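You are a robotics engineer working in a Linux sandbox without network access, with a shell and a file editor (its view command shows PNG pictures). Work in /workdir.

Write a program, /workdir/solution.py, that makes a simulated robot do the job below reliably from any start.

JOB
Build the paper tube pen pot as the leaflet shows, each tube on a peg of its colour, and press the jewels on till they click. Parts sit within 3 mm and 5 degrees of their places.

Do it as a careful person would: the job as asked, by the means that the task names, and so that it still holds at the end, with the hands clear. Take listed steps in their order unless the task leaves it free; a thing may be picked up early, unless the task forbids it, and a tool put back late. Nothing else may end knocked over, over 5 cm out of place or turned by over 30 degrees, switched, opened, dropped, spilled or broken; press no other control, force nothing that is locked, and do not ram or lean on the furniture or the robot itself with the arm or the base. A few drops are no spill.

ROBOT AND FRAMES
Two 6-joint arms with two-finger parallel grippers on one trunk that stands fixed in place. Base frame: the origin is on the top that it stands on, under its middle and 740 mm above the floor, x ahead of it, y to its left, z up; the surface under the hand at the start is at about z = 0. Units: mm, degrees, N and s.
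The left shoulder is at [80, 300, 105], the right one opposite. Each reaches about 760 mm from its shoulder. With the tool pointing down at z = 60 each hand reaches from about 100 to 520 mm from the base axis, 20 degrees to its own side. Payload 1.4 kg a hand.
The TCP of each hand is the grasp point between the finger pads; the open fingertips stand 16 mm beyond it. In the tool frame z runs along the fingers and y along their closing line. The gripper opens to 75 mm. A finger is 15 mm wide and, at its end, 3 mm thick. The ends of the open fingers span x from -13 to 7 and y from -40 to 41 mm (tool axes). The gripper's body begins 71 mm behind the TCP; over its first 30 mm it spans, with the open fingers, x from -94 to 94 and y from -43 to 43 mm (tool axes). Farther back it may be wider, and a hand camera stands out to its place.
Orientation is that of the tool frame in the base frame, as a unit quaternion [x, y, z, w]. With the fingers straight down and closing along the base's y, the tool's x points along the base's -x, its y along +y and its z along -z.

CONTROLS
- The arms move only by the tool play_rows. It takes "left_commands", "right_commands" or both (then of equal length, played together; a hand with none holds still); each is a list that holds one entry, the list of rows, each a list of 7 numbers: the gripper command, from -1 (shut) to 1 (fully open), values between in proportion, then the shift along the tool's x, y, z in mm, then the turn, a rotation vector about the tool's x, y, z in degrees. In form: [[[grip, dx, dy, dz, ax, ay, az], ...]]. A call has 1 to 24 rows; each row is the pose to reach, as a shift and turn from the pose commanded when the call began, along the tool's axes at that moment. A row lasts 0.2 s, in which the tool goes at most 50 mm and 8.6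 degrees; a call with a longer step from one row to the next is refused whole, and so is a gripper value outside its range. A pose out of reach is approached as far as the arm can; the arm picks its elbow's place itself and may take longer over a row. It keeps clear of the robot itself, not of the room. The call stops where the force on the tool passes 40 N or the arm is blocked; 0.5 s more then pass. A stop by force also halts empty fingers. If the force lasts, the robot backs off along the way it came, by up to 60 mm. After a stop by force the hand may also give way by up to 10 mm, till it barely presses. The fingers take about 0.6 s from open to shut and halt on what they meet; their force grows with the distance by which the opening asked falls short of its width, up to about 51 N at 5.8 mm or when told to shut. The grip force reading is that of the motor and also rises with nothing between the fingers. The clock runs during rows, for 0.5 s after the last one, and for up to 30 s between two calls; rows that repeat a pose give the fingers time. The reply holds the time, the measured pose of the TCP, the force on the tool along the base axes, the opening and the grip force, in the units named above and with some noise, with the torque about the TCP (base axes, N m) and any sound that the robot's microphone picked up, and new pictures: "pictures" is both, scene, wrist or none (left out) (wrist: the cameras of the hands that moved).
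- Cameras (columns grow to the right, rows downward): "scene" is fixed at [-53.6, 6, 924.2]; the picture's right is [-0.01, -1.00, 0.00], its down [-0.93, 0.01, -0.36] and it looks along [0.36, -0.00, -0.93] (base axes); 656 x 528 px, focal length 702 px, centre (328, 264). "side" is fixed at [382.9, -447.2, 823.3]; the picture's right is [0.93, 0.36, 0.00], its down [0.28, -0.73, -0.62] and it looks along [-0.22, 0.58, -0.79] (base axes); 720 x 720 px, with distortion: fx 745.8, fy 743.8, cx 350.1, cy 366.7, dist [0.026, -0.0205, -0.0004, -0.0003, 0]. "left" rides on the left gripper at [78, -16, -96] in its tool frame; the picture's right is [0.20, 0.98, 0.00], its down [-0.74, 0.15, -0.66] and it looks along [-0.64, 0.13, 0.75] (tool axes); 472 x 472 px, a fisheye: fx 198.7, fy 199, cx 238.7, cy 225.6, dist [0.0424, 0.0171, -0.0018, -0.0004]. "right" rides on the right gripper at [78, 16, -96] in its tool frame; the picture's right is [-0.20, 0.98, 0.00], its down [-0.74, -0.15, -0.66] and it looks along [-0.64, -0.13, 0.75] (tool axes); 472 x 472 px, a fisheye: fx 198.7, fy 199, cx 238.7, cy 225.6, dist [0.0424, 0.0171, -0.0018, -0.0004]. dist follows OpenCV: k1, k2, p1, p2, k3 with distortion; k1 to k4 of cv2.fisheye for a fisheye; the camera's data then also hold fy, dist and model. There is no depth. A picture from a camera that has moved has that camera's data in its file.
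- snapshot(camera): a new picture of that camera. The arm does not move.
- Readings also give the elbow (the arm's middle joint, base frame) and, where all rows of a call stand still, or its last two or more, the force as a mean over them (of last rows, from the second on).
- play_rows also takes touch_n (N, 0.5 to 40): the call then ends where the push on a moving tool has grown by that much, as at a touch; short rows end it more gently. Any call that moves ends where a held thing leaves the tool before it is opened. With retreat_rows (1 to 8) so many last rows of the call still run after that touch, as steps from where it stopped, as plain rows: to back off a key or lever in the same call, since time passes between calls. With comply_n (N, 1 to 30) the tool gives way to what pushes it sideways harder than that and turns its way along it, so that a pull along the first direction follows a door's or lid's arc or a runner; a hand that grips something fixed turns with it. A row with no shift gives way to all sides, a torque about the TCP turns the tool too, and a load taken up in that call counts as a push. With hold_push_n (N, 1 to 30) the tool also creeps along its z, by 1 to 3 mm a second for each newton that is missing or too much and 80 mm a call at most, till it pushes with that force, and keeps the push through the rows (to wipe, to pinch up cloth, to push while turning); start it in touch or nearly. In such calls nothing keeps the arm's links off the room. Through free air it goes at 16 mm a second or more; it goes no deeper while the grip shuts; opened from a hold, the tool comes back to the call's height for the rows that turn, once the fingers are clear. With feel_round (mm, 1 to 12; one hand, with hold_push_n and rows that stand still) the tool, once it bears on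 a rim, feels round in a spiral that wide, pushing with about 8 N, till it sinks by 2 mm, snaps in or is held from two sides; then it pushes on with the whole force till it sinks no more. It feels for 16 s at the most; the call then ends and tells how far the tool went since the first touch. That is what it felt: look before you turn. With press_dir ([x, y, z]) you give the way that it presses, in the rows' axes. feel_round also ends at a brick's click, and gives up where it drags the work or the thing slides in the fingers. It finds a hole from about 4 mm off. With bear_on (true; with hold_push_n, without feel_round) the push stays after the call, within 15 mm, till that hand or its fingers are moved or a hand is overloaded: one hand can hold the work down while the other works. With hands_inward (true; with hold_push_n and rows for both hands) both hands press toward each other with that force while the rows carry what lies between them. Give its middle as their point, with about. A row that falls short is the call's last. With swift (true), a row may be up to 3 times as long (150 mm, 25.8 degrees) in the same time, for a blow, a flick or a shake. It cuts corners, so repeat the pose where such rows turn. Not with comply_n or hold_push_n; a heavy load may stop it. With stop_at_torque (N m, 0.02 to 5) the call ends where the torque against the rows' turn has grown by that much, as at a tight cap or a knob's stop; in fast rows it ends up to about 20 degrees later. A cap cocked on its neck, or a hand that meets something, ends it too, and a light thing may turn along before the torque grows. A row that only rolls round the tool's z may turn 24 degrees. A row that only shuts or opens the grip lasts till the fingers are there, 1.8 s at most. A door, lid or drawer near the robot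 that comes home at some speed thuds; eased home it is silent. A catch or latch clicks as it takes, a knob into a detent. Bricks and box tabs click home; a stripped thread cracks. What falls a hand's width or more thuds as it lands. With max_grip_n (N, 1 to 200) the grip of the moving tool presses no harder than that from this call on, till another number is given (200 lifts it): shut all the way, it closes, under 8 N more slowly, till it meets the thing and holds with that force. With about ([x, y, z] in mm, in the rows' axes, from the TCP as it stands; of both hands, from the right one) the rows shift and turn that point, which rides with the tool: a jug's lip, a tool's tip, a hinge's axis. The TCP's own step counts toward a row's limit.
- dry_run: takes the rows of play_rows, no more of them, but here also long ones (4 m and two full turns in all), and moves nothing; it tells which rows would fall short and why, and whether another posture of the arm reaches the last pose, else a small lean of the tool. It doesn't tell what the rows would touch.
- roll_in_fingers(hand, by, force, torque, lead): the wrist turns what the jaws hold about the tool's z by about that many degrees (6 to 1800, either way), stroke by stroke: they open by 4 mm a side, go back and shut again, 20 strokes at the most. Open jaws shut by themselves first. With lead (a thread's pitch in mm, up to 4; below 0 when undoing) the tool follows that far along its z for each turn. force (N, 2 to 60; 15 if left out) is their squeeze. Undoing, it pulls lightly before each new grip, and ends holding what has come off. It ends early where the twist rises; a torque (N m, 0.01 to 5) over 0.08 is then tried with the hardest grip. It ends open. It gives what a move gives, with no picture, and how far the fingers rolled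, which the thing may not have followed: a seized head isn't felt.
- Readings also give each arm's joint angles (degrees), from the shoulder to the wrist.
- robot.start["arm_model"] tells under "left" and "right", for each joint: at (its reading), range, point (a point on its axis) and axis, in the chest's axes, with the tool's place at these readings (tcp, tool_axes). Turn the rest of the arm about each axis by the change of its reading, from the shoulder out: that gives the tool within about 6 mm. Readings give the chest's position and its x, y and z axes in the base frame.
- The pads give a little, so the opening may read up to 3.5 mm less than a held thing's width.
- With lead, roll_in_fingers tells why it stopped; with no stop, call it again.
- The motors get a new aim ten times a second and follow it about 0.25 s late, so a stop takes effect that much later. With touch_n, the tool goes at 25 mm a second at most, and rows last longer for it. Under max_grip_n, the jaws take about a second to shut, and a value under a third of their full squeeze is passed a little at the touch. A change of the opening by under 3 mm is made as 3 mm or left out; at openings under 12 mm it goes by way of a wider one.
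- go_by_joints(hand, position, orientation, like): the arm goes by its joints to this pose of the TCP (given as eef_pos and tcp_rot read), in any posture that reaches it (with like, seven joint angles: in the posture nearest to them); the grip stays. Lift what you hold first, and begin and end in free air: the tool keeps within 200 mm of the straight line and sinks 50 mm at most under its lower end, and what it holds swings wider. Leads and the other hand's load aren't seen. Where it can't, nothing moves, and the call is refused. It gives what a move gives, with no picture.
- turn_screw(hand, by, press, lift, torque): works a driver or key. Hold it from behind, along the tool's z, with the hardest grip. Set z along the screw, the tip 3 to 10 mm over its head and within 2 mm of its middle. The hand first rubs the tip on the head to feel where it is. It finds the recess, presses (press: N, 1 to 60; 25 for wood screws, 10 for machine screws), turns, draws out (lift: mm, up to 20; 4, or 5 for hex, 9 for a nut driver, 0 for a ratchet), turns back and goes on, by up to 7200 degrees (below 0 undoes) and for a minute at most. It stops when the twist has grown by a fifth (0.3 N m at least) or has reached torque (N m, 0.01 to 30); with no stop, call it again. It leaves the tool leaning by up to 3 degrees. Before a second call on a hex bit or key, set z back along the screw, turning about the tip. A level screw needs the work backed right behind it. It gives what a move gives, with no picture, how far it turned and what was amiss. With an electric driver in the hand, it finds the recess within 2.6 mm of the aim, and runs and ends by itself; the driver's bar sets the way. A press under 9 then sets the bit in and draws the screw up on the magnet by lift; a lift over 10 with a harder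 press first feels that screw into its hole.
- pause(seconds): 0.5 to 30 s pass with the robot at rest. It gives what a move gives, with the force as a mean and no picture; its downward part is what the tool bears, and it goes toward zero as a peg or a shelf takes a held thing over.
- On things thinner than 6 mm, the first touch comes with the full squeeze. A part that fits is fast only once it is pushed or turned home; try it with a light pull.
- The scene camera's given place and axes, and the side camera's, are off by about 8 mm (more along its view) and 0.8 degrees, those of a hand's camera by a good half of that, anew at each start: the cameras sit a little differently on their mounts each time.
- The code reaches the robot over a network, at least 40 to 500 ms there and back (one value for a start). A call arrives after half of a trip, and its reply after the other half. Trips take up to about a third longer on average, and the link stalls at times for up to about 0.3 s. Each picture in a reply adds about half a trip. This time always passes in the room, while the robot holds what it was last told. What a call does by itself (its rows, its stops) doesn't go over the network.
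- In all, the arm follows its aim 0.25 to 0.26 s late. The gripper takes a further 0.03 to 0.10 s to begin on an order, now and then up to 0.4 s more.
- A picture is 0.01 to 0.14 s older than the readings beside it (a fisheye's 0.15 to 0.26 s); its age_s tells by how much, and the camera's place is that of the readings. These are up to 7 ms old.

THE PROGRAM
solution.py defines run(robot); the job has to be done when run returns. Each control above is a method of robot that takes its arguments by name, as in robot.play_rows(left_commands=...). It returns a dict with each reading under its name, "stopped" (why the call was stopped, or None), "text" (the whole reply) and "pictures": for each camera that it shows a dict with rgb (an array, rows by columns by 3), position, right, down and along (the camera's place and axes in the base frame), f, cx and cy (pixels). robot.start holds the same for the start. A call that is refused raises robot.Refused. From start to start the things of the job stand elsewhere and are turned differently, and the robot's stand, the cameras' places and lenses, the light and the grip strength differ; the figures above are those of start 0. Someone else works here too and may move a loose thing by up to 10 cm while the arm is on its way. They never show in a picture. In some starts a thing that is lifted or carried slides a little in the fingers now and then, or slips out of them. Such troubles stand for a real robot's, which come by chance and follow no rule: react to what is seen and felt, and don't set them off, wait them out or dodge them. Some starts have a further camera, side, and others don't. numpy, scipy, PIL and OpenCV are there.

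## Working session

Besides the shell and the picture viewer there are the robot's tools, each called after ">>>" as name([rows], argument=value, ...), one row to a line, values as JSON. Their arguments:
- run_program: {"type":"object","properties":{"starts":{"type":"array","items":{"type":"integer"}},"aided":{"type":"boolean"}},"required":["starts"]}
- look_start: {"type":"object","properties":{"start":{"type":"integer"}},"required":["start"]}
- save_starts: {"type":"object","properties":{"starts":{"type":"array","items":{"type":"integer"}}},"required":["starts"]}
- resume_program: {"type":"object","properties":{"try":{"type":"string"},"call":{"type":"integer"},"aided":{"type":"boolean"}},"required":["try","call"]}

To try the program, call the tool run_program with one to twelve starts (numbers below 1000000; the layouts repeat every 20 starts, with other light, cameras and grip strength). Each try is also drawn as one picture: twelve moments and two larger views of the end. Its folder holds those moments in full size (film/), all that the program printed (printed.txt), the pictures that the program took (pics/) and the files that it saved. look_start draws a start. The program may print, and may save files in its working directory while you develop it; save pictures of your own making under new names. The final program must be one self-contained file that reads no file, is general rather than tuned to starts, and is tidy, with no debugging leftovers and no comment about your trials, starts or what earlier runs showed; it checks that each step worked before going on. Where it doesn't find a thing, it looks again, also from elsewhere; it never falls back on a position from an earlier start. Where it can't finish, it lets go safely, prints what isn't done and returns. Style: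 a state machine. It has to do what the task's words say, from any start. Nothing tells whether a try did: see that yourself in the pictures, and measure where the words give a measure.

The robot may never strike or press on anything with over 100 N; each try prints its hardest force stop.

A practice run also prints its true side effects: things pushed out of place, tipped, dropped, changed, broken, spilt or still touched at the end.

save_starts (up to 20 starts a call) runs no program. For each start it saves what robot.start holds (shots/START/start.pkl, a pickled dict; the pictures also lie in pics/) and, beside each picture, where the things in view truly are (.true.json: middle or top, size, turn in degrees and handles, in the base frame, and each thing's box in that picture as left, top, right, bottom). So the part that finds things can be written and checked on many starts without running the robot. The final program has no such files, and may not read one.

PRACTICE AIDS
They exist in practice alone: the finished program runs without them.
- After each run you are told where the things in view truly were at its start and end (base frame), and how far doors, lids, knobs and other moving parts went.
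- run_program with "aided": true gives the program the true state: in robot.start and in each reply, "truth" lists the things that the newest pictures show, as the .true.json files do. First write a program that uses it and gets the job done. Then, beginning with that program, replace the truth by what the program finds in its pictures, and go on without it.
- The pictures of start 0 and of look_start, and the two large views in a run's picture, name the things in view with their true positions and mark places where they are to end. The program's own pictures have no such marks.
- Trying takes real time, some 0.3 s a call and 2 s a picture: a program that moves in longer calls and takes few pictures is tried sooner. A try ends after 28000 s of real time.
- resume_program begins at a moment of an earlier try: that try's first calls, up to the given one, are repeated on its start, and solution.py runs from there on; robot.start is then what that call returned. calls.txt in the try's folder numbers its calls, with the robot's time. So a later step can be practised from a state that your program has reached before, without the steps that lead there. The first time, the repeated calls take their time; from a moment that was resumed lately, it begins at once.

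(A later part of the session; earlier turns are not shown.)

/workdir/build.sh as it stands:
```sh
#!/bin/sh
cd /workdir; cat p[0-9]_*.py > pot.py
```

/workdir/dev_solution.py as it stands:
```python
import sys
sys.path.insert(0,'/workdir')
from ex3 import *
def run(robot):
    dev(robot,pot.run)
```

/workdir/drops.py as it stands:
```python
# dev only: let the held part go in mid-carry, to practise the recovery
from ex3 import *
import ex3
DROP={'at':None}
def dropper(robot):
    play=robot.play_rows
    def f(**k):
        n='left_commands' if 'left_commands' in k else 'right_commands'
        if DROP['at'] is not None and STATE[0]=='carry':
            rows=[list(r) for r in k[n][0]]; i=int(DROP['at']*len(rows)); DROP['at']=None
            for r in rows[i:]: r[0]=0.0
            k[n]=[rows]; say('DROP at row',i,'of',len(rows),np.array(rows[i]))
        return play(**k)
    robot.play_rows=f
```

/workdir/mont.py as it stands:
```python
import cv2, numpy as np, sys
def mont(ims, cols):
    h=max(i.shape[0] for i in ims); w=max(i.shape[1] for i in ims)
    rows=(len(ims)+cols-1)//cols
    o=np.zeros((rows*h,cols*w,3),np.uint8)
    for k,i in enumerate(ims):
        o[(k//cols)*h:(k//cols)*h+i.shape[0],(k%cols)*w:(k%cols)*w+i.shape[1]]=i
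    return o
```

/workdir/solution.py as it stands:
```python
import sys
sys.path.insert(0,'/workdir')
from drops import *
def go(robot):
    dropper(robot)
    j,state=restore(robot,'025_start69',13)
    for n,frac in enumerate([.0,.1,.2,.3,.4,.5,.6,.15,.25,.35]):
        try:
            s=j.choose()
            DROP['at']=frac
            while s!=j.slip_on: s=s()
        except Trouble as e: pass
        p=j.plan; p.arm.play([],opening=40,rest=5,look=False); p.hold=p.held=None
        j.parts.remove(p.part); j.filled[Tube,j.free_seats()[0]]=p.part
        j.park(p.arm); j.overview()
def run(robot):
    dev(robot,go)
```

```bash
cd /workdir && ls runs | tail -20 && ls runs/027_start69 runs/027_start69/film && cat runs/027_start69/out.txt | grep -v watch | head -60; cat dbg.py t16.py
```

```text
019_start68
019_start70
019_start71
020_start83
021_start68
022_start68
023_start73
024_start68
025_start117
025_start69
025_start74
025_start75
025_start76
025_start77
025_start78
025_start79
025_start88
025_start93
026_start88
027_start69
runs/027_start69:
calls.txt
film
film.png
log.pkl
moves.pkl
out.txt
pics
printed.txt
snap.pkl
solution.py

runs/027_start69/film:
00_0s.png
01_33s.png
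02_46s.png
03_68s.png
04_84s.png
05_106s.png
06_127s.png
07_158s.png
08_178s.png
09_211s.png
10_249s.png
11_283s.png
0s #13 CHOOSE right gold tube at [  15.3 -115.2] cost 0.1 rel 9 pitch 22
46s #18 DROP at row 0 of 5 [  0.  -15.6  16.4   3.1  -0.    0.1   0. ]
48s #19 TROUBLE in carry Trouble('the tube left the fingers') v5
54s #22 CHOOSE right gold tube at [ -39.8 -115.1] cost 0.5 rel 17 pitch 30
70s #28 DROP at row 0 of 5 [  0.  -25.8  -2.8  11.1   2.5  -0.1   4.4]
72s #29 TROUBLE in carry Trouble('the tube left the fingers') v12
78s #32 CHOOSE right gold tube at [ 15.2 168.4] cost 1.1 rel -2 pitch 38
97s #40 DROP at row 2 of 10 [  0.   46.7 -51.5 -47.1   3.6  -0.3   4.3]
100s #41    TEXT ['heard: thud'] [0.7, 0.2, 0.4]
100s #41 TROUBLE in carry Trouble('the tube left the fingers') v21
106s #44 CHOOSE right gold tube at [-39.7 221.5] cost 2.1 rel -25 pitch 46
127s #53 DROP at row 3 of 13 [  0.   19.9 -97.9 -36.1   4.1  -0.5   3.5]
131s #54    TEXT ['heard: thud'] [0.0, 0.7, 0.8]
131s #54 TROUBLE in carry Trouble('the tube left the fingers') v31
137s #57 CHOOSE right black tube at [  15.3 -168.3] cost 0.1 rel 2 pitch 22
149s #62 DROP at row 2 of 7 [  0.  -48.9  59.2  15.2  -3.5   0.3  -8.3]
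151s #63    TEXT ['heard: thud'] [-0.3, 0.9, -0.6]
151s #63 TROUBLE in carry Trouble('the tube left the fingers') v38
158s #66 CHOOSE right black tube at [ 15.2 115.2] cost 0.6 rel -30 pitch 30
175s #73 DROP at row 4 of 8 [   0.    28.6 -118.9  -36.4   -5.8    0.1  -11.2]
178s #74 TROUBLE in carry Trouble('the tube left the fingers') v46
184s #77 CHOOSE right black tube at [-39.6 115.2] cost 1.2 rel 40 pitch 30
201s #84 DROP at row 8 of 14 [  0.   97.6 -32.9 -71.1  17.1  -0.2  28.9]
205s #85 TROUBLE in carry Trouble('the tube left the fingers') v54
211s #88 CHOOSE right black tube at [ -39.3 -221.7] cost 1.5 rel -37 pitch 22
224s #94 DROP at row 2 of 18 [  0.  -11.5  33.2   3.4  -4.2   0.2 -10.4]
228s #95 TROUBLE in carry Trouble('the tube left the fingers') v62
234s #98 CHOOSE right purple tube at [  15.3 -221.1] cost 0.5 rel -17 pitch 22
246s #103 DROP at row 2 of 11 [  0.  -21.8  62.    6.7  -5.7   0.4 -13.9]
249s #104    TEXT ['heard: thud'] [-0.4, -1.1, -0.8]
249s #104 TROUBLE in carry Trouble('the tube left the fingers') v69
256s #107 CHOOSE right purple tube at [-39.5 168.3] cost 1.1 rel -8 pitch 38
273s #114 DROP at row 3 of 10 [  0.   30.8 -91.6 -37.3   9.3  -0.8  11.6]
276s #115    TEXT ['heard: thud'] [-0.4, 0.4, -0.2]
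276s #115 TROUBLE in carry Trouble('the tube left the fingers') v77
283s #118 cpu 11
import cv2, json, pickle, numpy as np
from mont import mont
np.set_printoptions(suppress=True,linewidth=200,precision=2)
def load(f):
    d=json.load(open(f+'.json')); d['rgb']=cv2.imread(f+'.png')[...,::-1].copy(); return d
def save(f,rgb): cv2.imwrite(f,np.ascontiguousarray(np.clip(rgb,0,255).astype(np.uint8)[...,::-1]))
def big(v,sc=2,gam=.75): return (255*(np.clip(cv2.resize(v.rgb,None,fx=sc,fy=sc,interpolation=cv2.INTER_CUBIC),0,255)/255)**gam).astype(np.uint8)
def dots(im,uv,col,sc=2,r=0):
    for p in np.reshape(uv,(-1,2)):
        if np.isfinite(p).all() and abs(p).max()<3000: cv2.circle(im,tuple(np.round((p+.5)*sc-.5).astype(int).tolist()),r,col,-1 if r==0 else 1)
def ortho(v,u0,u1,v0,v1,z,res):
    X,Y=np.meshgrid(np.arange(u1,u0,-res),np.arange(v1,v0,-res),indexing='ij')
    uv=v.project(np.stack([X,Y,np.full(X.shape,z,float)],-1)).astype(np.float32)
    return np.clip(cv2.remap(v.rgb,uv[...,0],uv[...,1],cv2.INTER_CUBIC),0,255).astype(np.uint8)
def label(im,t): cv2.putText(im,str(t),(5,20),0,.6,(255,0,0),2); return im
def start(s): return pickle.load(open(f'/workdir/shots/{s}/start.pkl','rb'))
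def truth(s):
    import glob; th={}
    for f in glob.glob(f'/workdir/shots/{s}/pics/*.true.json'):
        for t in json.load(open(f))['things']: th[(t['name'],tuple(t['centre']))]=t
    return list(th.values())
def tri(obs):
    A=np.zeros((3,3));b=np.zeros(3);R=[]
    for v,p in obs:
        d=v.own_rays(np.array(p,float))@v.pose[:3,:3].T; P=np.eye(3)-np.outer(d,d); A+=P; b+=P@v.eye; R.append((P,v.eye))
    x=np.linalg.solve(A,b); return x,[round(float(np.linalg.norm(P@(x-e))),1) for P,e in R]
def loadlog(f):
    import pot
    L=pickle.load(open(f,'rb')); out=[]
    for l in L:
        v=l[1]; v.rgb=(v.rgb if v.rgb.ndim==3 else cv2.imdecode(v.rgb,1)).astype(np.float32); v.smooth=cv2.GaussianBlur(v.rgb,(0,0),.6); v.logs=np.log(v.smooth+12)
        if not hasattr(v,'tool'): v.tool,v.opening,v.sure=l[2],l[3],True
        v.tag=l[0]; v.extra=l[4:] ; out.append(v)
    return out
def scene(s):
    import pot
    v=pot.View(start(s)['pictures']['scene']); m,e=pot.find_mat(v); return v.at(e),m
def show(v,parts,c=None,sc=4,w=500,posts=(),gam=.7):
    import pot
    im=big(v,sc,gam)
    for p in parts:
        pts,_=pot.contour(p,p.pose,v,posts); dots(im,v.project(pot.apply(p.pose,pts)),(0,255,0),sc,1)
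        if p.name=='rim': dots(im,v.project(p.studs()+[0,0,2]),(255,0,0),sc,2)
    if c is None: c=pot.apply(parts[0].pose,parts[0].balls[:,:3]).mean(0) if hasattr(parts[0],'balls') else parts[0].spot
    p=(v.project(c)*sc).astype(int); x0=np.clip(p[0]-w//2,0,max(0,im.shape[1]-w)); y0=np.clip(p[1]-w//2,0,max(0,im.shape[0]-w))
    return label(im[y0:y0+w,x0:x0+w].copy(),getattr(v,'tag',''))
def plot(series,xr,yr,w=300,h=220,title=''):
    im=np.full((h,w,3),255,np.uint8)
    f=lambda x,y:(int((x-xr[0])/(xr[1]-xr[0])*w),int(h-(y-yr[0])/(yr[1]-yr[0])*h))
    cv2.line(im,f(xr[0],0),f(xr[1],0),(180,180,180)); cv2.line(im,f(0,yr[0]),f(0,yr[1]),(180,180,180)); cv2.rectangle(im,(0,0),(w-1,h-1),(0,0,0))
    for (X,Y),c in zip(series,[(220,0,0),(0,0,220),(0,150,0),(200,120,0)]*5):
        for x,y in zip(X,Y):
            if np.isfinite(x+y): cv2.circle(im,f(np.clip(x,*xr),np.clip(y,*yr)),2,c,-1)
    cv2.putText(im,title,(3,14),0,.45,(0,0,0)); return im
def rd(r,n):
    import pot
    return pot.pose(r[n+'_eef_pos'],pot.Rotation.from_quat(r[n+'_tcp_rot']).as_matrix())
class Lazy:
    def __init__(s,f): s.L=pickle.load(open(f,'rb'))
    def __len__(s): return len(s.L)
    def __getitem__(s,i):
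        import copy
        l=s.L[i]; v=copy.copy(l[1]); v.rgb=cv2.imdecode(v.rgb,1).astype(np.float32); v.smooth=cv2.GaussianBlur(v.rgb,(0,0),.6); v.logs=np.log(v.smooth+12)
        v.tag=l[0]; v.extra=copy.deepcopy(l[4:]); return v
def loadlog(f):
    import pot
    return Lazy(f)
import sys
from dbg import *
from pot import *
run=sys.argv[1]; idx=list(map(int,sys.argv[2].split(','))); sc=int(sys.argv[3]) if len(sys.argv)>3 else 2
w=int(sys.argv[4]) if len(sys.argv)>4 else 500
L=loadlog(f'runs/{run}/log.pkl'); ims=[]
for i in idx:
    v=L[i]; (base,parts,fx),k,held=v.extra
    ps=[p for p in parts if p.placed and p.name in('rim',)]
    c=None
    if k is not None:
        p=parts[k]
        if held is not None: p.pose=v.tool@held
        ps=[p]+[q for q in ps if q is not p]
    if v.tool is not None: c=apply(v.tool,[0,0,25])
    elif not ps: ps=parts
    v.tag=f'{i} {v.tag}'
    ims.append(show(v,ps,c,sc,w))
n=3 if len(ims)>4 else 2
while len(ims)%n: ims.append(ims[0]*0)
save('v/a.png',np.vstack([np.hstack(ims[i:i+n]) for i in range(0,len(ims),n)]))
```

View /workdir/runs/027_start69/film.png

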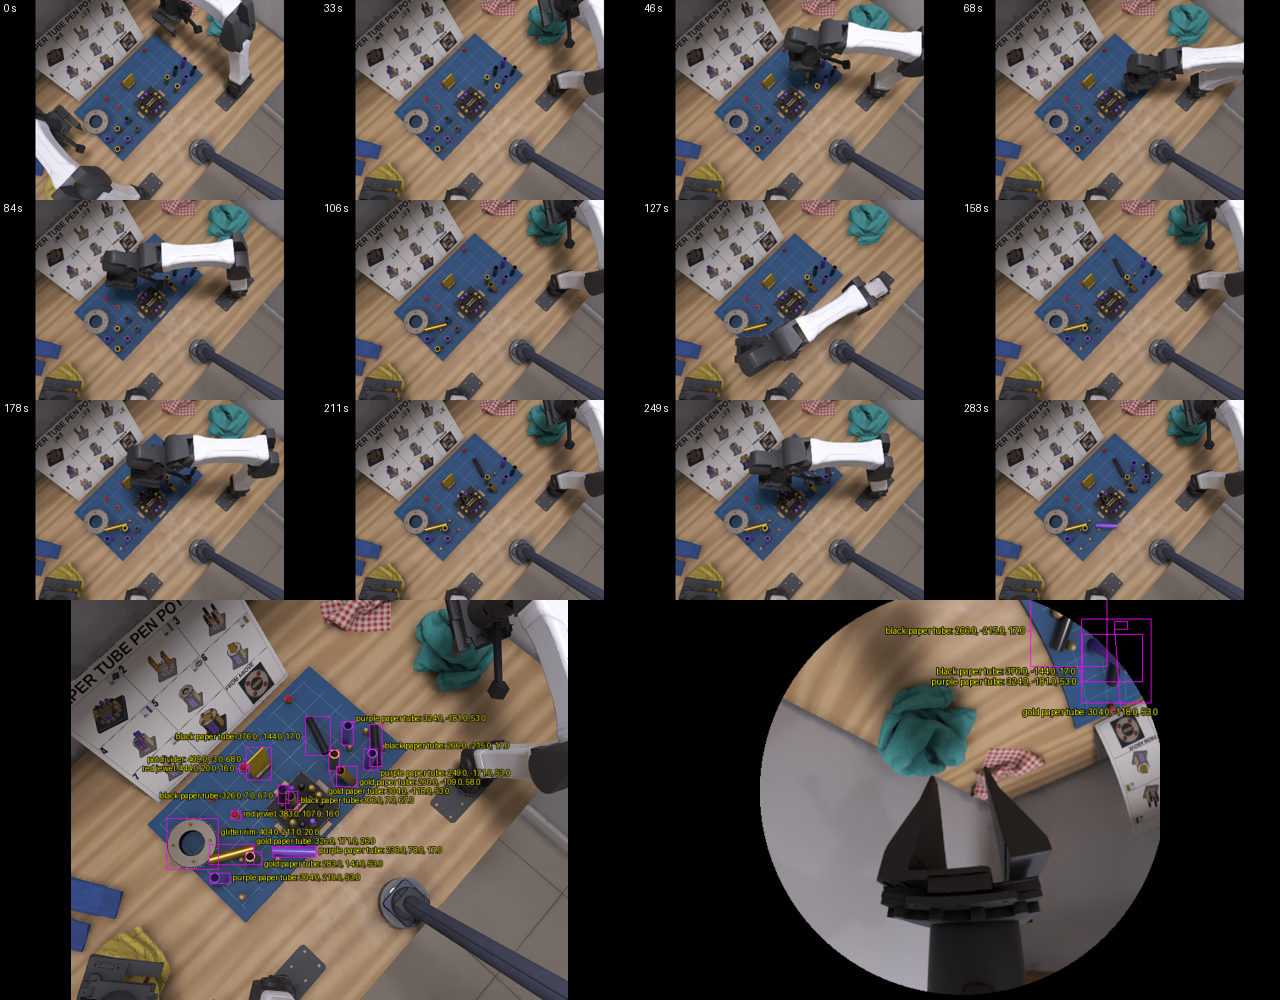

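```bash
cd /workdir && for f in runs/01[5-9]_*/out.txt runs/02[0-5]_*/out.txt; do if grep -q -E "left the fingers|SLID|isn't where" $f; then echo "== $f"; grep -E -B2 "left the fingers|isn't where" $f | cut -c1-170 | head -12; grep -E "SLID" $f | cut -c1-150 | awk 'NR==1||NR%6==0' | head -3; fi; done; ls runs | grep -E "^01[5-9]|^02" | wc -l
```

```text
== runs/018_start72/out.txt
546s #200 CHOOSE left  jewel at [186.4 -22.1] cost 3.9 rel -7 pitch 30
550s #201    grid lost 189
550s #201 TROUBLE in approach Trouble("the jewel isn't where it was") v189
== runs/019_start66/out.txt
559s #237 CHOOSE left  jewel at [211.1  86. ] cost 3.8 rel -3 pitch 22
563s #238    grid lost 222
563s #238 TROUBLE in approach Trouble("the jewel isn't where it was") v222
--
707s #309 CHOOSE left  jewel at [211.5  86. ] cost 4.1 rel -3 pitch 22
713s #310    grid lost 285
713s #310 TROUBLE in approach Trouble("the jewel isn't where it was") v285
== runs/019_start67/out.txt
496s #229 CHOOSE right  jewel at [199.1 -63.7] cost 2.1 rel 4 pitch 14
508s #234    TEXT ['stopped in row 6 (right hand): the held thing left the tool; the commanded pose is now the measured one'] [-0.3, -0.3, -1.3]
508s #234 TROUBLE in grasp Trouble('the jewel left the fingers') v216
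== runs/019_start68/out.txt
737s #290   placed v256 [-0.7 -0.2 -1.   0.1 -0.2 -0. ] 0.93 True
737s #290 CHOOSE left  rim at [144.3 166.2] cost 1.1 rel 4 pitch 22
744s #292 TROUBLE in approach Trouble("the rim isn't where it was") v258
927s #396     watch v354 d=[ 10.8   1.5 -14.3  -0.2   7.4   0.4] gain=0.13 SLID op=2.1 off=[  0.5 -14.9 106. ] tilt=5.9 F=[-0.8, -1.2, -1.3]
953s #409     watch v365 d=[  7.4  -0.2 -23.    0.8  12.8   0.7] gain=0.17 SLID op=2.5 off=[ 32.6 -16.8 125.4] tilt=11.9 F=[3.8, 1.0, 1.1]
965s #416     watch v371 d=[ 0.  -0.4 -0.1  0.3  0.   0. ] gain=0.00 SLID op=2.3 off=[ 2.7  1.6 38.4] tilt=0.9 F=[-0.9, -1.2, 3.5]
== runs/024_start68/out.txt
511s #220     watch v35 d=[ 9.5 -0.4 -0.8  0.   3.1 -0.2] gain=0.20 SLID op=2.1 off=[  2.5  -8.7 103.3] tilt=3.1 F=[0.7, -0.6, -1.0]
584s #243     watch v54 d=[ 2.9  0.2  2.2 -0.1 -0.3  0.1] gain=0.16 SLID op=2.3 off=[ -0.1  -2.5 107. ] tilt=0.4 F=[-0.6, -0.9, -1.3]
806s #343     watch v138 d=[-2.2  0.6  4.2 -0.2  3.  -0. ] gain=0.07 SLID op=16.7 off=[ 5.6  0.7 28.2] tilt=3.2 F=[-0.4, -0.6, 0.0]
== runs/025_start117/out.txt
587s #240 CHOOSE left  jewel at [ 207.3 -103.1] cost 3.0 rel -6 pitch 22
607s #250    TEXT ['stopped in row 10 (left hand): the held thing left the tool; the commanded pose is now the measured one'] [1.2, -0.8, 1.1]
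607s #250 TROUBLE in grasp Trouble('the jewel left the fingers') v234
491s #197     watch v186 d=[ 1.4 -0.8 -1.6  2.3  0.8 -1.4] gain=0.07 SLID op=26.1 off=[ -1.7  -0.  126.3] tilt=3.0 F=[-0.8, 0.1, -0.3]
501s #202     watch v191 d=[ 0.  -0.   0.   0.  -0.   0.1] gain=0.00 SLID op=25.7 off=[-0.4 -1.2 14.1] tilt=0.3 F=[-0.2, 0.0, -0.5]
== runs/025_start78/out.txt
404s #174   placed v164 [ 0.2 -0.2  0.2 -0.1 -0.  -0. ] 0.88 True
404s #174 CHOOSE left  rim at [141.3 116.1] cost 1.2 rel 1 pitch 22
411s #176 TROUBLE in approach Trouble("the rim isn't where it was") v166
641s #276     watch v252 d=[-0.  -0.   2.1  0.   9.  -0. ] gain=0.09 SLID op=16.8 off=[  0.1   1.3 129.7] tilt=8.8 F=[-1.7, -0.1, -0.1]
654s #281     watch v257 d=[ 0.  0.  0. -0. -0. -0.] gain=0.00 SLID op=16.8 off=[ 0.6  0.6 -0.1] tilt=0.3 F=[-0.8, -0.4, 3.3]
37
```

```bash
cd /workdir && ./build.sh && cp dev_solution.py solution.py
```

```text
(no output)
```

>>> run_program(starts=[140,141,142,143,144,145,146,147,148,149,150,151])

```text
start 140: the program ran to its end; ended at 696 s after 295 calls; force stops 0; side effects: none; picture: runs/028_start140/film.png
truly, at the start (base frame, mm): gold paper tube middle [254.0, 215.0, 53.0], turned -90.0 degrees; black paper tube middle [199.0, 162.0, 53.0], turned -90.0 degrees; purple paper tube middle [199.0, -121.0, 53.0], turned -90.0 degrees; purple paper tube middle [254.0, 268.0, 53.0], turned -90.0 degrees; black paper tube middle [254.0, -121.0, 53.0], turned -90.0 degrees; gold paper tube middle [199.0, 268.0, 53.0], turned -90.0 degrees; gold paper tube middle [199.0, -68.0, 53.0], turned -90.0 degrees; black paper tube middle [199.0, -174.0, 53.0], turned -90.0 degrees; purple paper tube middle [254.0, -174.0, 53.0], turned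 -90.0 degrees; purple paper tube middle [199.0, 215.0, 53.0], turned -90.0 degrees; black paper tube middle [254.0, 162.0, 53.0], turned -90.0 degrees; gold paper tube middle [254.0, -68.0, 53.0], turned -90.0 degrees; glitter rim middle [393.0, 200.0, 20.0], turned -102.0 degrees; pot divider middle [359.0, 47.0, 68.0], turned -90.0 degrees; red jewel middle [406.0, 107.0, 16.0], turned -178.0 degrees; red jewel middle [452.0, -35.0, 16.0], turned 99.0 degrees
truly, at the end (base frame, mm): gold paper tube middle [248.0, 8.0, 67.0], turned -120.0 degrees; purple paper tube middle [198.0, 36.0, 67.0], turned -75.0 degrees; purple paper tube middle [276.0, 57.0, 67.0], turned -165.0 degrees; black paper tube middle [209.0, 18.0, 67.0], turned -75.0 degrees; gold paper tube middle [248.0, 86.0, 67.0], turned -120.0 degrees; gold paper tube middle [227.0, 8.0, 67.0], turned -30.0 degrees; black paper tube middle [209.0, 76.0, 67.0], turned -45.0 degrees; purple paper tube middle [198.0, 58.0, 67.0], turned -135.0 degrees; purple paper tube middle [276.0, 36.0, 67.0], turned -180.0 degrees; black paper tube middle [265.0, 75.0, 67.0], turned -74.0 degrees; gold paper tube middle [227.0, 86.0, 67.0], turned -104.0 degrees; glitter rim middle [236.0, 48.0, 115.0], turned -180.0 degrees; pot divider middle [237.0, 47.0, 82.0], turned -90.0 degrees; red jewel middle [264.0, 75.0, 130.0], turned -163.0 degrees; red jewel middle [209.0, 20.0, 130.0], turned 129.0 degrees; red jewel middle [264.0, 20.0, 130.0], turned 149.0 degrees
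The pen pot is built.

start 141: the program ran to its end; ended at 744 s after 283 calls; force stops 0; side effects: none; picture: runs/028_start141/film.png
truly, at the start (base frame, mm): gold paper tube middle [304.0, 215.0, 53.0], turned -90.0 degrees; black paper tube middle [249.0, 162.0, 53.0], turned -90.0 degrees; purple paper tube middle [249.0, -121.0, 53.0], turned -90.0 degrees; purple paper tube middle [304.0, 268.0, 53.0], turned -90.0 degrees; black paper tube middle [304.0, -121.0, 53.0], turned -90.0 degrees; gold paper tube middle [249.0, 268.0, 53.0], turned -90.0 degrees; gold paper tube middle [249.0, -68.0, 53.0], turned -90.0 degrees; black paper tube middle [249.0, -174.0, 53.0], turned -90.0 degrees; purple paper tube middle [304.0, -174.0, 53.0], turned -90.0 degrees; purple paper tube middle [249.0, 215.0, 53.0], turned -90.0 degrees; black paper tube middle [304.0, 162.0, 53.0], turned -90.0 degrees; gold paper tube middle [304.0, -68.0, 53.0], turned -90.0 degrees; glitter rim middle [443.0, 238.0, 20.0], turned -88.0 degrees; pot divider middle [409.0, 47.0, 68.0], turned -90.0 degrees; red jewel middle [502.0, 136.0, 16.0], turned 9.0 degrees; red jewel middle [400.0, -132.0, 16.0], turned 45.0 degrees
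truly, at the end (base frame, mm): gold paper tube middle [298.0, 8.0, 67.0], turned -135.0 degrees; black paper tube middle [259.0, 18.0, 67.0], turned -60.0 degrees; purple paper tube middle [326.0, 58.0, 67.0], turned -45.0 degrees; purple paper tube middle [248.0, 37.0, 67.0], turned -135.0 degrees; black paper tube middle [316.0, 19.0, 67.0], turned -60.0 degrees; gold paper tube middle [277.0, 86.0, 67.0], turned -120.0 degrees; gold paper tube middle [297.0, 86.0, 67.0], turned -95.0 degrees; black paper tube middle [259.0, 76.0, 67.0], turned -31.0 degrees; purple paper tube middle [248.0, 57.0, 67.0], turned -150.0 degrees; purple paper tube middle [326.0, 37.0, 67.0], turned -165.0 degrees; black paper tube middle [316.0, 76.0, 67.0], turned -90.0 degrees; gold paper tube middle [277.0, 8.0, 67.0], turned -93.0 degrees; glitter rim middle [287.0, 47.0, 115.0], turned -90.0 degrees; pot divider middle [287.0, 47.0, 82.0], turned -90.0 degrees; red jewel middle [259.0, 74.0, 130.0], turned -20.0 degrees; red jewel middle [315.0, 19.0, 130.0], turned 44.0 degrees
The pen pot is built.

start 142: the program ran to its end; ended at 700 s after 293 calls; force stops 0; side effects: none; picture: runs/028_start142/film.png
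truly, at the start (base frame, mm): gold paper tube middle [254.0, 215.0, 53.0], turned -90.0 degrees; black paper tube middle [199.0, 162.0, 53.0], turned -90.0 degrees; purple paper tube middle [199.0, -121.0, 53.0], turned -90.0 degrees; purple paper tube middle [254.0, 268.0, 53.0], turned -90.0 degrees; black paper tube middle [254.0, -121.0, 53.0], turned -90.0 degrees; gold paper tube middle [199.0, 268.0, 53.0], turned -90.0 degrees; gold paper tube middle [199.0, -68.0, 53.0], turned -90.0 degrees; black paper tube middle [199.0, -174.0, 53.0], turned -90.0 degrees; purple paper tube middle [254.0, -174.0, 53.0], turned -90.0 degrees; purple paper tube middle [199.0, 215.0, 53.0], turned -90.0 degrees; black paper tube middle [254.0, 162.0, 53.0], turned -90.0 degrees; gold paper tube middle [254.0, -68.0, 53.0], turned -90.0 degrees; glitter rim middle [369.0, 197.0, 20.0], turned -90.0 degrees; pot divider middle [359.0, 47.0, 68.0], turned -90.0 degrees; red jewel middle [452.0, 232.0, 16.0], turned -69.0 degrees; red jewel middle [390.0, -45.0, 16.0], turned -8.0 degrees
truly, at the end (base frame, mm): gold paper tube middle [248.0, 8.0, 67.0], turned -135.0 degrees; black paper tube middle [266.0, 18.0, 67.0], turned -119.0 degrees; purple paper tube middle [198.0, 36.0, 67.0], turned -90.0 degrees; purple paper tube middle [276.0, 57.0, 67.0], turned -166.0 degrees; black paper tube middle [209.0, 18.0, 67.0], turned -73.0 degrees; gold paper tube middle [248.0, 86.0, 67.0], turned -120.0 degrees; gold paper tube middle [227.0, 86.0, 67.0], turned -120.0 degrees; black paper tube middle [208.0, 75.0, 67.0], turned -45.0 degrees; purple paper tube middle [276.0, 36.0, 67.0], turned -120.0 degrees; purple paper tube middle [198.0, 57.0, 67.0], turned 165.0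 degrees; black paper tube middle [266.0, 75.0, 67.0], turned -90.0 degrees; gold paper tube middle [227.0, 8.0, 67.0], turned -76.0 degrees; glitter rim middle [237.0, 48.0, 115.0], turned -90.0 degrees; pot divider middle [237.0, 47.0, 82.0], turned -90.0 degrees; red jewel middle [209.0, 76.0, 130.0], turned -114.0 degrees; red jewel middle [209.0, 20.0, 130.0], turned 66.0 degrees
The pen pot is built.

start 143: the program ran to its end; ended at 796 s after 327 calls; force stops 0; side effects: none; picture: runs/028_start143/film.png
truly, at the start (base frame, mm): gold paper tube middle [304.0, 315.0, 53.0], turned -90.0 degrees; black paper tube middle [249.0, 262.0, 53.0], turned -90.0 degrees; purple paper tube middle [249.0, -21.0, 53.0], turned -90.0 degrees; purple paper tube middle [304.0, 368.0, 53.0], turned -90.0 degrees; black paper tube middle [304.0, -21.0, 53.0], turned -90.0 degrees; gold paper tube middle [249.0, 368.0, 53.0], turned -90.0 degrees; gold paper tube middle [249.0, 32.0, 53.0], turned -90.0 degrees; black paper tube middle [249.0, -74.0, 53.0], turned -90.0 degrees; purple paper tube middle [304.0, -74.0, 53.0], turned -90.0 degrees; purple paper tube middle [249.0, 315.0, 53.0], turned -90.0 degrees; black paper tube middle [304.0, 262.0, 53.0], turned -90.0 degrees; gold paper tube middle [304.0, 32.0, 53.0], turned -90.0 degrees; glitter rim middle [439.0, 259.0, 20.0], turned -132.0 degrees; pot divider middle [409.0, 147.0, 68.0], turned -90.0 degrees; red jewel middle [499.0, 72.0, 16.0], turned -172.0 degrees; red jewel middle [451.0, 122.0, 16.0], turned -67.0 degrees
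truly, at the end (base frame, mm): gold paper tube middle [297.0, 108.0, 67.0], turned -120.0 degrees; black paper tube middle [316.0, 119.0, 67.0], turned -15.0 degrees; purple paper tube middle [326.0, 137.0, 67.0], turned -75.0 degrees; purple paper tube middle [326.0, 158.0, 67.0], turned -169.0 degrees; black paper tube middle [259.0, 119.0, 67.0], turned -76.0 degrees; gold paper tube middle [298.0, 186.0, 67.0], turned -121.0 degrees; gold paper tube middle [277.0, 108.0, 67.0], turned -15.0 degrees; black paper tube middle [259.0, 176.0, 67.0], turned -32.0 degrees; purple paper tube middle [248.0, 137.0, 67.0], turned -87.0 degrees; purple paper tube middle [249.0, 158.0, 67.0], turned 150.0 degrees; black paper tube middle [316.0, 176.0, 67.0], turned -120.0 degrees; gold paper tube middle [277.0, 186.0, 67.0], turned -78.0 degrees; glitter rim middle [288.0, 147.0, 115.0], turned -179.0 degrees; pot divider middle [287.0, 147.0, 82.0], turned -90.0 degrees; red jewel middle [316.0, 120.0, 130.0], turned -143.0 degrees; red jewel middle [315.0, 175.0, 130.0], turned -35.0 degrees
The pen pot is built.

start 144: the program ran to its end; ended at 860 s after 332 calls; force stops 0; side effects: none; picture: runs/028_start144/film.png
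truly, at the start (base frame, mm): gold paper tube middle [204.0, 165.0, 53.0], turned -90.0 degrees; black paper tube middle [149.0, 112.0, 53.0], turned -90.0 degrees; purple paper tube middle [149.0, -171.0, 53.0], turned -90.0 degrees; purple paper tube middle [204.0, 218.0, 53.0], turned -90.0 degrees; black paper tube middle [204.0, -171.0, 53.0], turned -90.0 degrees; gold paper tube middle [149.0, 218.0, 53.0], turned -90.0 degrees; gold paper tube middle [149.0, -118.0, 53.0], turned -90.0 degrees; black paper tube middle [149.0, -224.0, 53.0], turned -90.0 degrees; purple paper tube middle [204.0, -224.0, 53.0], turned -90.0 degrees; purple paper tube middle [149.0, 165.0, 53.0], turned -90.0 degrees; black paper tube middle [204.0, 112.0, 53.0], turned -90.0 degrees; gold paper tube middle [204.0, -118.0, 53.0], turned -90.0 degrees; glitter rim middle [347.0, 146.0, 20.0], turned 99.0 degrees; pot divider middle [309.0, -3.0, 68.0], turned -90.0 degrees; red jewel middle [373.0, -108.0, 16.0], turned 71.0 degrees; red jewel middle [261.0, -183.0, 16.0], turned 142.0 degrees
truly, at the end (base frame, mm): gold paper tube middle [177.0, -42.0, 67.0], turned -135.0 degrees; black paper tube middle [216.0, 26.0, 67.0], turned -70.0 degrees; purple paper tube middle [148.0, -14.0, 67.0], turned -102.0 degrees; purple paper tube middle [226.0, 7.0, 67.0], turned -145.0 degrees; black paper tube middle [216.0, -32.0, 67.0], turned -90.0 degrees; gold paper tube middle [177.0, 36.0, 67.0], turned -120.0 degrees; gold paper tube middle [197.0, 36.0, 67.0], turned -120.0 degrees; black paper tube middle [158.0, -31.0, 67.0], turned -75.0 degrees; purple paper tube middle [226.0, -13.0, 67.0], turned -149.0 degrees; purple paper tube middle [148.0, 8.0, 67.0], turned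 -163.0 degrees; black paper tube middle [159.0, 26.0, 67.0], turned -122.0 degrees; gold paper tube middle [198.0, -42.0, 67.0], turned -60.0 degrees; glitter rim middle [187.0, -4.0, 115.0], turned 90.0 degrees; pot divider middle [187.0, -3.0, 82.0], turned -90.0 degrees; red jewel middle [215.0, 24.0, 130.0], turned 88.0 degrees; red jewel middle [214.0, -32.0, 130.0], turned 127.0 degrees
The pen pot is built.

start 145: the program ran to its end; ended at 835 s after 355 calls; force stops 0; side effects: none; picture: runs/028_start145/film.png
truly, at the start (base frame, mm): gold paper tube middle [254.0, 215.0, 53.0], turned -90.0 degrees; black paper tube middle [199.0, 162.0, 53.0], turned -90.0 degrees; purple paper tube middle [199.0, -121.0, 53.0], turned -90.0 degrees; purple paper tube middle [254.0, 268.0, 53.0], turned -90.0 degrees; black paper tube middle [254.0, -121.0, 53.0], turned -90.0 degrees; gold paper tube middle [199.0, 268.0, 53.0], turned -90.0 degrees; gold paper tube middle [199.0, -68.0, 53.0], turned -90.0 degrees; black paper tube middle [199.0, -174.0, 53.0], turned -90.0 degrees; purple paper tube middle [254.0, -174.0, 53.0], turned -90.0 degrees; purple paper tube middle [199.0, 215.0, 53.0], turned -90.0 degrees; black paper tube middle [254.0, 162.0, 53.0], turned -90.0 degrees; gold paper tube middle [254.0, -68.0, 53.0], turned -90.0 degrees; glitter rim middle [369.0, 197.0, 20.0], turned -90.0 degrees; pot divider middle [359.0, 47.0, 68.0], turned -90.0 degrees; red jewel middle [292.0, 202.0, 16.0], turned -140.0 degrees; red jewel middle [362.0, 120.0, 16.0], turned -178.0 degrees
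truly, at the end (base frame, mm): gold paper tube middle [247.0, 86.0, 67.0], turned -105.0 degrees; black paper tube middle [208.0, 75.0, 67.0], turned 0.0 degrees; purple paper tube middle [198.0, 36.0, 67.0], turned -75.0 degrees; purple paper tube middle [276.0, 57.0, 67.0], turned -163.0 degrees; black paper tube middle [208.0, 18.0, 67.0], turned -79.0 degrees; gold paper tube middle [226.0, 8.0, 67.0], turned -137.0 degrees; gold paper tube middle [226.0, 86.0, 67.0], turned -15.0 degrees; black paper tube middle [266.0, 18.0, 67.0], turned -46.0 degrees; purple paper tube middle [198.0, 58.0, 67.0], turned -120.0 degrees; purple paper tube middle [276.0, 36.0, 67.0], turned 158.0 degrees; black paper tube middle [265.0, 75.0, 67.0], turned -90.0 degrees; gold paper tube middle [247.0, 7.0, 67.0], turned -87.0 degrees; glitter rim middle [237.0, 46.0, 115.0], turned -179.0 degrees; pot divider middle [237.0, 47.0, 82.0], turned -90.0 degrees; red jewel middle [264.0, 74.0, 130.0], turned -156.0 degrees; red jewel middle [265.0, 19.0, 130.0], turned 168.0 degrees
The pen pot is built.

start 146: the program ran to its end; ended at 833 s after 390 calls; force stops 0; side effects: none; picture: runs/028_start146/film.png
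truly, at the start (base frame, mm): gold paper tube middle [304.0, 165.0, 53.0], turned -90.0 degrees; black paper tube middle [249.0, 112.0, 53.0], turned -90.0 degrees; purple paper tube middle [249.0, -171.0, 53.0], turned -90.0 degrees; purple paper tube middle [304.0, 218.0, 53.0], turned -90.0 degrees; black paper tube middle [304.0, -171.0, 53.0], turned -90.0 degrees; gold paper tube middle [249.0, 218.0, 53.0], turned -90.0 degrees; gold paper tube middle [249.0, -118.0, 53.0], turned -90.0 degrees; black paper tube middle [249.0, -224.0, 53.0], turned -90.0 degrees; purple paper tube middle [304.0, -224.0, 53.0], turned -90.0 degrees; purple paper tube middle [249.0, 165.0, 53.0], turned -90.0 degrees; black paper tube middle [304.0, 112.0, 53.0], turned -90.0 degrees; gold paper tube middle [304.0, -118.0, 53.0], turned -90.0 degrees; glitter rim middle [436.0, 191.0, 20.0], turned -46.0 degrees; pot divider middle [409.0, -3.0, 68.0], turned -90.0 degrees; red jewel middle [448.0, -146.0, 16.0], turned -156.0 degrees; red jewel middle [403.0, 92.0, 16.0], turned -24.0 degrees
truly, at the end (base frame, mm): gold paper tube middle [298.0, 36.0, 67.0], turned -105.0 degrees; black paper tube middle [259.0, -32.0, 67.0], turned -65.0 degrees; purple paper tube middle [326.0, -14.0, 67.0], turned -105.0 degrees; purple paper tube middle [326.0, 7.0, 67.0], turned -150.0 degrees; black paper tube middle [316.0, -31.0, 67.0], turned -60.0 degrees; gold paper tube middle [277.0, -42.0, 67.0], turned -105.0 degrees; gold paper tube middle [277.0, 36.0, 67.0], turned -46.0 degrees; black paper tube middle [259.0, 26.0, 67.0], turned -45.0 degrees; purple paper tube middle [248.0, 7.0, 67.0], turned -15.0 degrees; purple paper tube middle [248.0, -14.0, 67.0], turned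 -135.0 degrees; black paper tube middle [316.0, 26.0, 67.0], turned -74.0 degrees; gold paper tube middle [298.0, -42.0, 67.0], turned -75.0 degrees; glitter rim middle [288.0, -4.0, 115.0], turned -90.0 degrees; pot divider middle [288.0, -3.0, 82.0], turned -90.0 degrees; red jewel middle [315.0, 24.0, 130.0], turned -127.0 degrees; red jewel middle [260.0, 24.0, 130.0], turned -83.0 degrees
The pen pot is built.

start 147: the program ran to its end; ended at 737 s after 359 calls; force stops 0; side effects: none; picture: runs/028_start147/film.png
truly, at the start (base frame, mm): gold paper tube middle [332.0, 114.0, 53.0], turned -135.0 degrees; black paper tube middle [255.0, 115.0, 53.0], turned -135.0 degrees; purple paper tube middle [55.0, -85.0, 53.0], turned -135.0 degrees; purple paper tube middle [369.0, 151.0, 53.0], turned -135.0 degrees; black paper tube middle [94.0, -124.0, 53.0], turned -135.0 degrees; gold paper tube middle [330.0, 190.0, 53.0], turned -135.0 degrees; gold paper tube middle [93.0, -47.0, 53.0], turned -135.0 degrees; black paper tube middle [18.0, -122.0, 53.0], turned -135.0 degrees; purple paper tube middle [57.0, -161.0, 53.0], turned -135.0 degrees; purple paper tube middle [293.0, 153.0, 53.0], turned -135.0 degrees; black paper tube middle [294.0, 76.0, 53.0], turned -135.0 degrees; gold paper tube middle [132.0, -86.0, 53.0], turned -135.0 degrees; glitter rim middle [436.0, 71.0, 20.0], turned 125.0 degrees; pot divider middle [287.0, -79.0, 68.0], turned -135.0 degrees; red jewel middle [405.0, -46.0, 16.0], turned 137.0 degrees; red jewel middle [250.0, -227.0, 16.0], turned -43.0 degrees
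truly, at the end (base frame, mm): gold paper tube middle [181.0, -28.0, 67.0], turned -90.0 degrees; black paper tube middle [201.0, 48.0, 67.0], turned -61.0 degrees; purple paper tube middle [236.0, -13.0, 67.0], turned -180.0 degrees; purple paper tube middle [181.0, 42.0, 67.0], turned -120.0 degrees; black paper tube middle [160.0, 7.0, 67.0], turned -105.0 degrees; gold paper tube middle [236.0, 28.0, 67.0], turned -137.0 degrees; black paper tube middle [201.0, -33.0, 67.0], turned -90.0 degrees; purple paper tube middle [166.0, 28.0, 67.0], turned -122.0 degrees; purple paper tube middle [221.0, -28.0, 67.0], turned -150.0 degrees; black paper tube middle [241.0, 7.0, 67.0], turned -165.0 degrees; gold paper tube middle [166.0, -13.0, 67.0], turned -136.0 degrees; glitter rim middle [201.0, 7.0, 115.0], turned 135.0 degrees; pot divider middle [201.0, 7.0, 82.0], turned -134.0 degrees; red jewel middle [201.0, 46.0, 130.0], turned -177.0 degrees; red jewel middle [162.0, 7.0, 130.0], turned 32.0 degrees; red jewel middle [201.0, -32.0, 130.0], turned -93.0 degrees
The pen pot is built.

start 148: the program ran to its end; ended at 554 s after 204 calls; force stops 0; side effects: none; picture: runs/028_start148/film.png
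truly, at the start (base frame, mm): gold paper tube middle [254.0, 315.0, 53.0], turned -90.0 degrees; black paper tube middle [199.0, 262.0, 53.0], turned -90.0 degrees; purple paper tube middle [199.0, -21.0, 53.0], turned -90.0 degrees; purple paper tube middle [254.0, 368.0, 53.0], turned -90.0 degrees; black paper tube middle [254.0, -21.0, 53.0], turned -90.0 degrees; gold paper tube middle [199.0, 368.0, 53.0], turned -90.0 degrees; gold paper tube middle [199.0, 32.0, 53.0], turned -90.0 degrees; black paper tube middle [199.0, -74.0, 53.0], turned -90.0 degrees; purple paper tube middle [254.0, -74.0, 53.0], turned -90.0 degrees; purple paper tube middle [199.0, 315.0, 53.0], turned -90.0 degrees; black paper tube middle [254.0, 262.0, 53.0], turned -90.0 degrees; gold paper tube middle [254.0, 32.0, 53.0], turned -90.0 degrees; glitter rim middle [383.0, 313.0, 20.0], turned 135.0 degrees; pot divider middle [359.0, 147.0, 68.0], turned -90.0 degrees; red jewel middle [434.0, -36.0, 16.0], turned -140.0 degrees; red jewel middle [323.0, 79.0, 16.0], turned 85.0 degrees
truly, at the end (base frame, mm): gold paper tube middle [247.0, 108.0, 67.0], turned -131.0 degrees; black paper tube middle [265.0, 119.0, 67.0], turned -84.0 degrees; purple paper tube middle [276.0, 136.0, 67.0], turned -90.0 degrees; purple paper tube middle [276.0, 158.0, 67.0], turned -180.0 degrees; black paper tube middle [209.0, 118.0, 67.0], turned -75.0 degrees; gold paper tube middle [227.0, 186.0, 67.0], turned -151.0 degrees; gold paper tube middle [227.0, 108.0, 67.0], turned -30.0 degrees; black paper tube middle [208.0, 176.0, 67.0], turned -30.0 degrees; purple paper tube middle [198.0, 137.0, 67.0], turned -90.0 degrees; purple paper tube middle [200.0, 315.0, 53.0], turned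 -89.0 degrees; black paper tube middle [266.0, 176.0, 67.0], turned -120.0 degrees; gold paper tube middle [248.0, 186.0, 67.0], turned -90.0 degrees; glitter rim middle [383.0, 313.0, 20.0], turned 135.0 degrees; pot divider middle [359.0, 147.0, 68.0], turned -90.0 degrees; red jewel middle [434.0, -36.0, 16.0], turned -140.0 degrees; red jewel middle [323.0, 79.0, 16.0], turned 85.0 degrees
Not done: 1 purple tube, 1 rim, 1 divider, 4 jewel (the tube sits too askew in the fingers).

start 149: the program ran to its end; ended at 615 s after 285 calls; force stops 0; side effects: none; picture: runs/028_start149/film.png
truly, at the start (base frame, mm): gold paper tube middle [304.0, 165.0, 53.0], turned -90.0 degrees; black paper tube middle [249.0, 112.0, 53.0], turned -90.0 degrees; purple paper tube middle [249.0, -171.0, 53.0], turned -90.0 degrees; purple paper tube middle [304.0, 218.0, 53.0], turned -90.0 degrees; black paper tube middle [304.0, -171.0, 53.0], turned -90.0 degrees; gold paper tube middle [249.0, 218.0, 53.0], turned -90.0 degrees; gold paper tube middle [249.0, -118.0, 53.0], turned -90.0 degrees; black paper tube middle [249.0, -224.0, 53.0], turned -90.0 degrees; purple paper tube middle [304.0, -224.0, 53.0], turned -90.0 degrees; purple paper tube middle [249.0, 165.0, 53.0], turned -90.0 degrees; black paper tube middle [304.0, 112.0, 53.0], turned -90.0 degrees; gold paper tube middle [304.0, -118.0, 53.0], turned -90.0 degrees; glitter rim middle [404.0, 211.0, 20.0], turned -84.0 degrees; pot divider middle [409.0, -3.0, 68.0], turned -90.0 degrees; red jewel middle [444.0, 20.0, 16.0], turned -26.0 degrees; red jewel middle [383.0, 107.0, 16.0], turned 96.0 degrees
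truly, at the end (base frame, mm): gold paper tube middle [276.0, -42.0, 67.0], turned -135.0 degrees; black paper tube middle [258.0, -32.0, 67.0], turned -165.0 degrees; purple paper tube middle [326.0, 7.0, 67.0], turned 0.0 degrees; purple paper tube middle [248.0, -14.0, 67.0], turned -75.0 degrees; black paper tube middle [316.0, -31.0, 67.0], turned -90.0 degrees; gold paper tube middle [277.0, 36.0, 67.0], turned -120.0 degrees; gold paper tube middle [298.0, 36.0, 67.0], turned -120.0 degrees; black paper tube middle [315.0, 25.0, 67.0], turned -100.0 degrees; purple paper tube middle [326.0, -13.0, 67.0], turned -30.0 degrees; purple paper tube middle [248.0, 7.0, 67.0], turned -128.0 degrees; black paper tube middle [259.0, 26.0, 67.0], turned -89.0 degrees; gold paper tube middle [298.0, -42.0, 67.0], turned -53.0 degrees; glitter rim middle [287.0, -3.0, 115.0], turned -90.0 degrees; pot divider middle [287.0, -3.0, 82.0], turned -90.0 degrees; red jewel middle [315.0, -31.0, 130.0], turned 34.0 degrees; red jewel middle [260.0, 24.0, 130.0], turned 82.0 degrees
The pen pot is built.

start 150: the program ran to its end; ended at 899 s after 359 calls; force stops 0; side effects: none; picture: runs/028_start150/film.png
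truly, at the start (base frame, mm): gold paper tube middle [304.0, 265.0, 53.0], turned -90.0 degrees; black paper tube middle [249.0, 212.0, 53.0], turned -90.0 degrees; purple paper tube middle [249.0, -71.0, 53.0], turned -90.0 degrees; purple paper tube middle [304.0, 318.0, 53.0], turned -90.0 degrees; black paper tube middle [304.0, -71.0, 53.0], turned -90.0 degrees; gold paper tube middle [249.0, 318.0, 53.0], turned -90.0 degrees; gold paper tube middle [249.0, -18.0, 53.0], turned -90.0 degrees; black paper tube middle [249.0, -124.0, 53.0], turned -90.0 degrees; purple paper tube middle [304.0, -124.0, 53.0], turned -90.0 degrees; purple paper tube middle [249.0, 265.0, 53.0], turned -90.0 degrees; black paper tube middle [304.0, 212.0, 53.0], turned -90.0 degrees; gold paper tube middle [304.0, -18.0, 53.0], turned -90.0 degrees; glitter rim middle [440.0, 212.0, 20.0], turned -94.0 degrees; pot divider middle [409.0, 97.0, 68.0], turned -90.0 degrees; red jewel middle [385.0, -102.0, 16.0], turned -114.0 degrees; red jewel middle [448.0, -43.0, 16.0], turned -40.0 degrees
truly, at the end (base frame, mm): gold paper tube middle [298.0, 136.0, 67.0], turned -119.0 degrees; black paper tube middle [259.0, 125.0, 67.0], turned -30.0 degrees; purple paper tube middle [327.0, 86.0, 67.0], turned -106.0 degrees; purple paper tube middle [248.0, 86.0, 67.0], turned -150.0 degrees; black paper tube middle [258.0, 68.0, 67.0], turned -105.0 degrees; gold paper tube middle [277.0, 58.0, 67.0], turned -125.0 degrees; gold paper tube middle [277.0, 136.0, 67.0], turned -15.0 degrees; black paper tube middle [316.0, 68.0, 67.0], turned -28.0 degrees; purple paper tube middle [326.0, 107.0, 67.0], turned -75.0 degrees; purple paper tube middle [248.0, 107.0, 67.0], turned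 158.0 degrees; black paper tube middle [316.0, 125.0, 67.0], turned -90.0 degrees; gold paper tube middle [298.0, 57.0, 67.0], turned -76.0 degrees; glitter rim middle [288.0, 97.0, 115.0], turned 180.0 degrees; pot divider middle [288.0, 97.0, 82.0], turned -90.0 degrees; red jewel middle [260.0, 70.0, 130.0], turned -84.0 degrees; red jewel middle [315.0, 125.0, 130.0], turned -71.0 degrees
The pen pot is built.

start 151: the program ran to its end; ended at 787 s after 363 calls; force stops 0; side effects: none; picture: runs/028_start151/film.png
truly, at the start (base frame, mm): gold paper tube middle [304.0, 165.0, 53.0], turned -90.0 degrees; black paper tube middle [249.0, 112.0, 53.0], turned -90.0 degrees; purple paper tube middle [249.0, -171.0, 53.0], turned -90.0 degrees; purple paper tube middle [304.0, 218.0, 53.0], turned -90.0 degrees; black paper tube middle [304.0, -171.0, 53.0], turned -90.0 degrees; gold paper tube middle [249.0, 218.0, 53.0], turned -90.0 degrees; gold paper tube middle [249.0, -118.0, 53.0], turned -90.0 degrees; black paper tube middle [249.0, -224.0, 53.0], turned -90.0 degrees; purple paper tube middle [304.0, -224.0, 53.0], turned -90.0 degrees; purple paper tube middle [249.0, 165.0, 53.0], turned -90.0 degrees; black paper tube middle [304.0, 112.0, 53.0], turned -90.0 degrees; gold paper tube middle [304.0, -118.0, 53.0], turned -90.0 degrees; glitter rim middle [442.0, 178.0, 20.0], turned 75.0 degrees; pot divider middle [409.0, -3.0, 68.0], turned -90.0 degrees; red jewel middle [494.0, 25.0, 16.0], turned 51.0 degrees; red jewel middle [377.0, -40.0, 16.0], turned 125.0 degrees
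truly, at the end (base frame, mm): gold paper tube middle [297.0, 36.0, 67.0], turned -105.0 degrees; black paper tube middle [258.0, -32.0, 67.0], turned -51.0 degrees; purple paper tube middle [326.0, 7.0, 67.0], turned -60.0 degrees; purple paper tube middle [248.0, -14.0, 67.0], turned -149.0 degrees; black paper tube middle [259.0, 26.0, 67.0], turned -33.0 degrees; gold paper tube middle [277.0, 36.0, 67.0], turned -121.0 degrees; gold paper tube middle [277.0, -42.0, 67.0], turned -29.0 degrees; black paper tube middle [316.0, -32.0, 67.0], turned -42.0 degrees; purple paper tube middle [248.0, 7.0, 67.0], turned -15.0 degrees; purple paper tube middle [326.0, -14.0, 67.0], turned -165.0 degrees; black paper tube middle [316.0, 26.0, 67.0], turned -90.0 degrees; gold paper tube middle [298.0, -42.0, 67.0], turned -76.0 degrees; glitter rim middle [287.0, -3.0, 115.0], turned 0.0 degrees; pot divider middle [287.0, -4.0, 82.0], turned -90.0 degrees; red jewel middle [259.0, 25.0, 130.0], turned 36.0 degrees; red jewel middle [315.0, -30.0, 130.0], turned 80.0 degrees
The pen pot is built.
```

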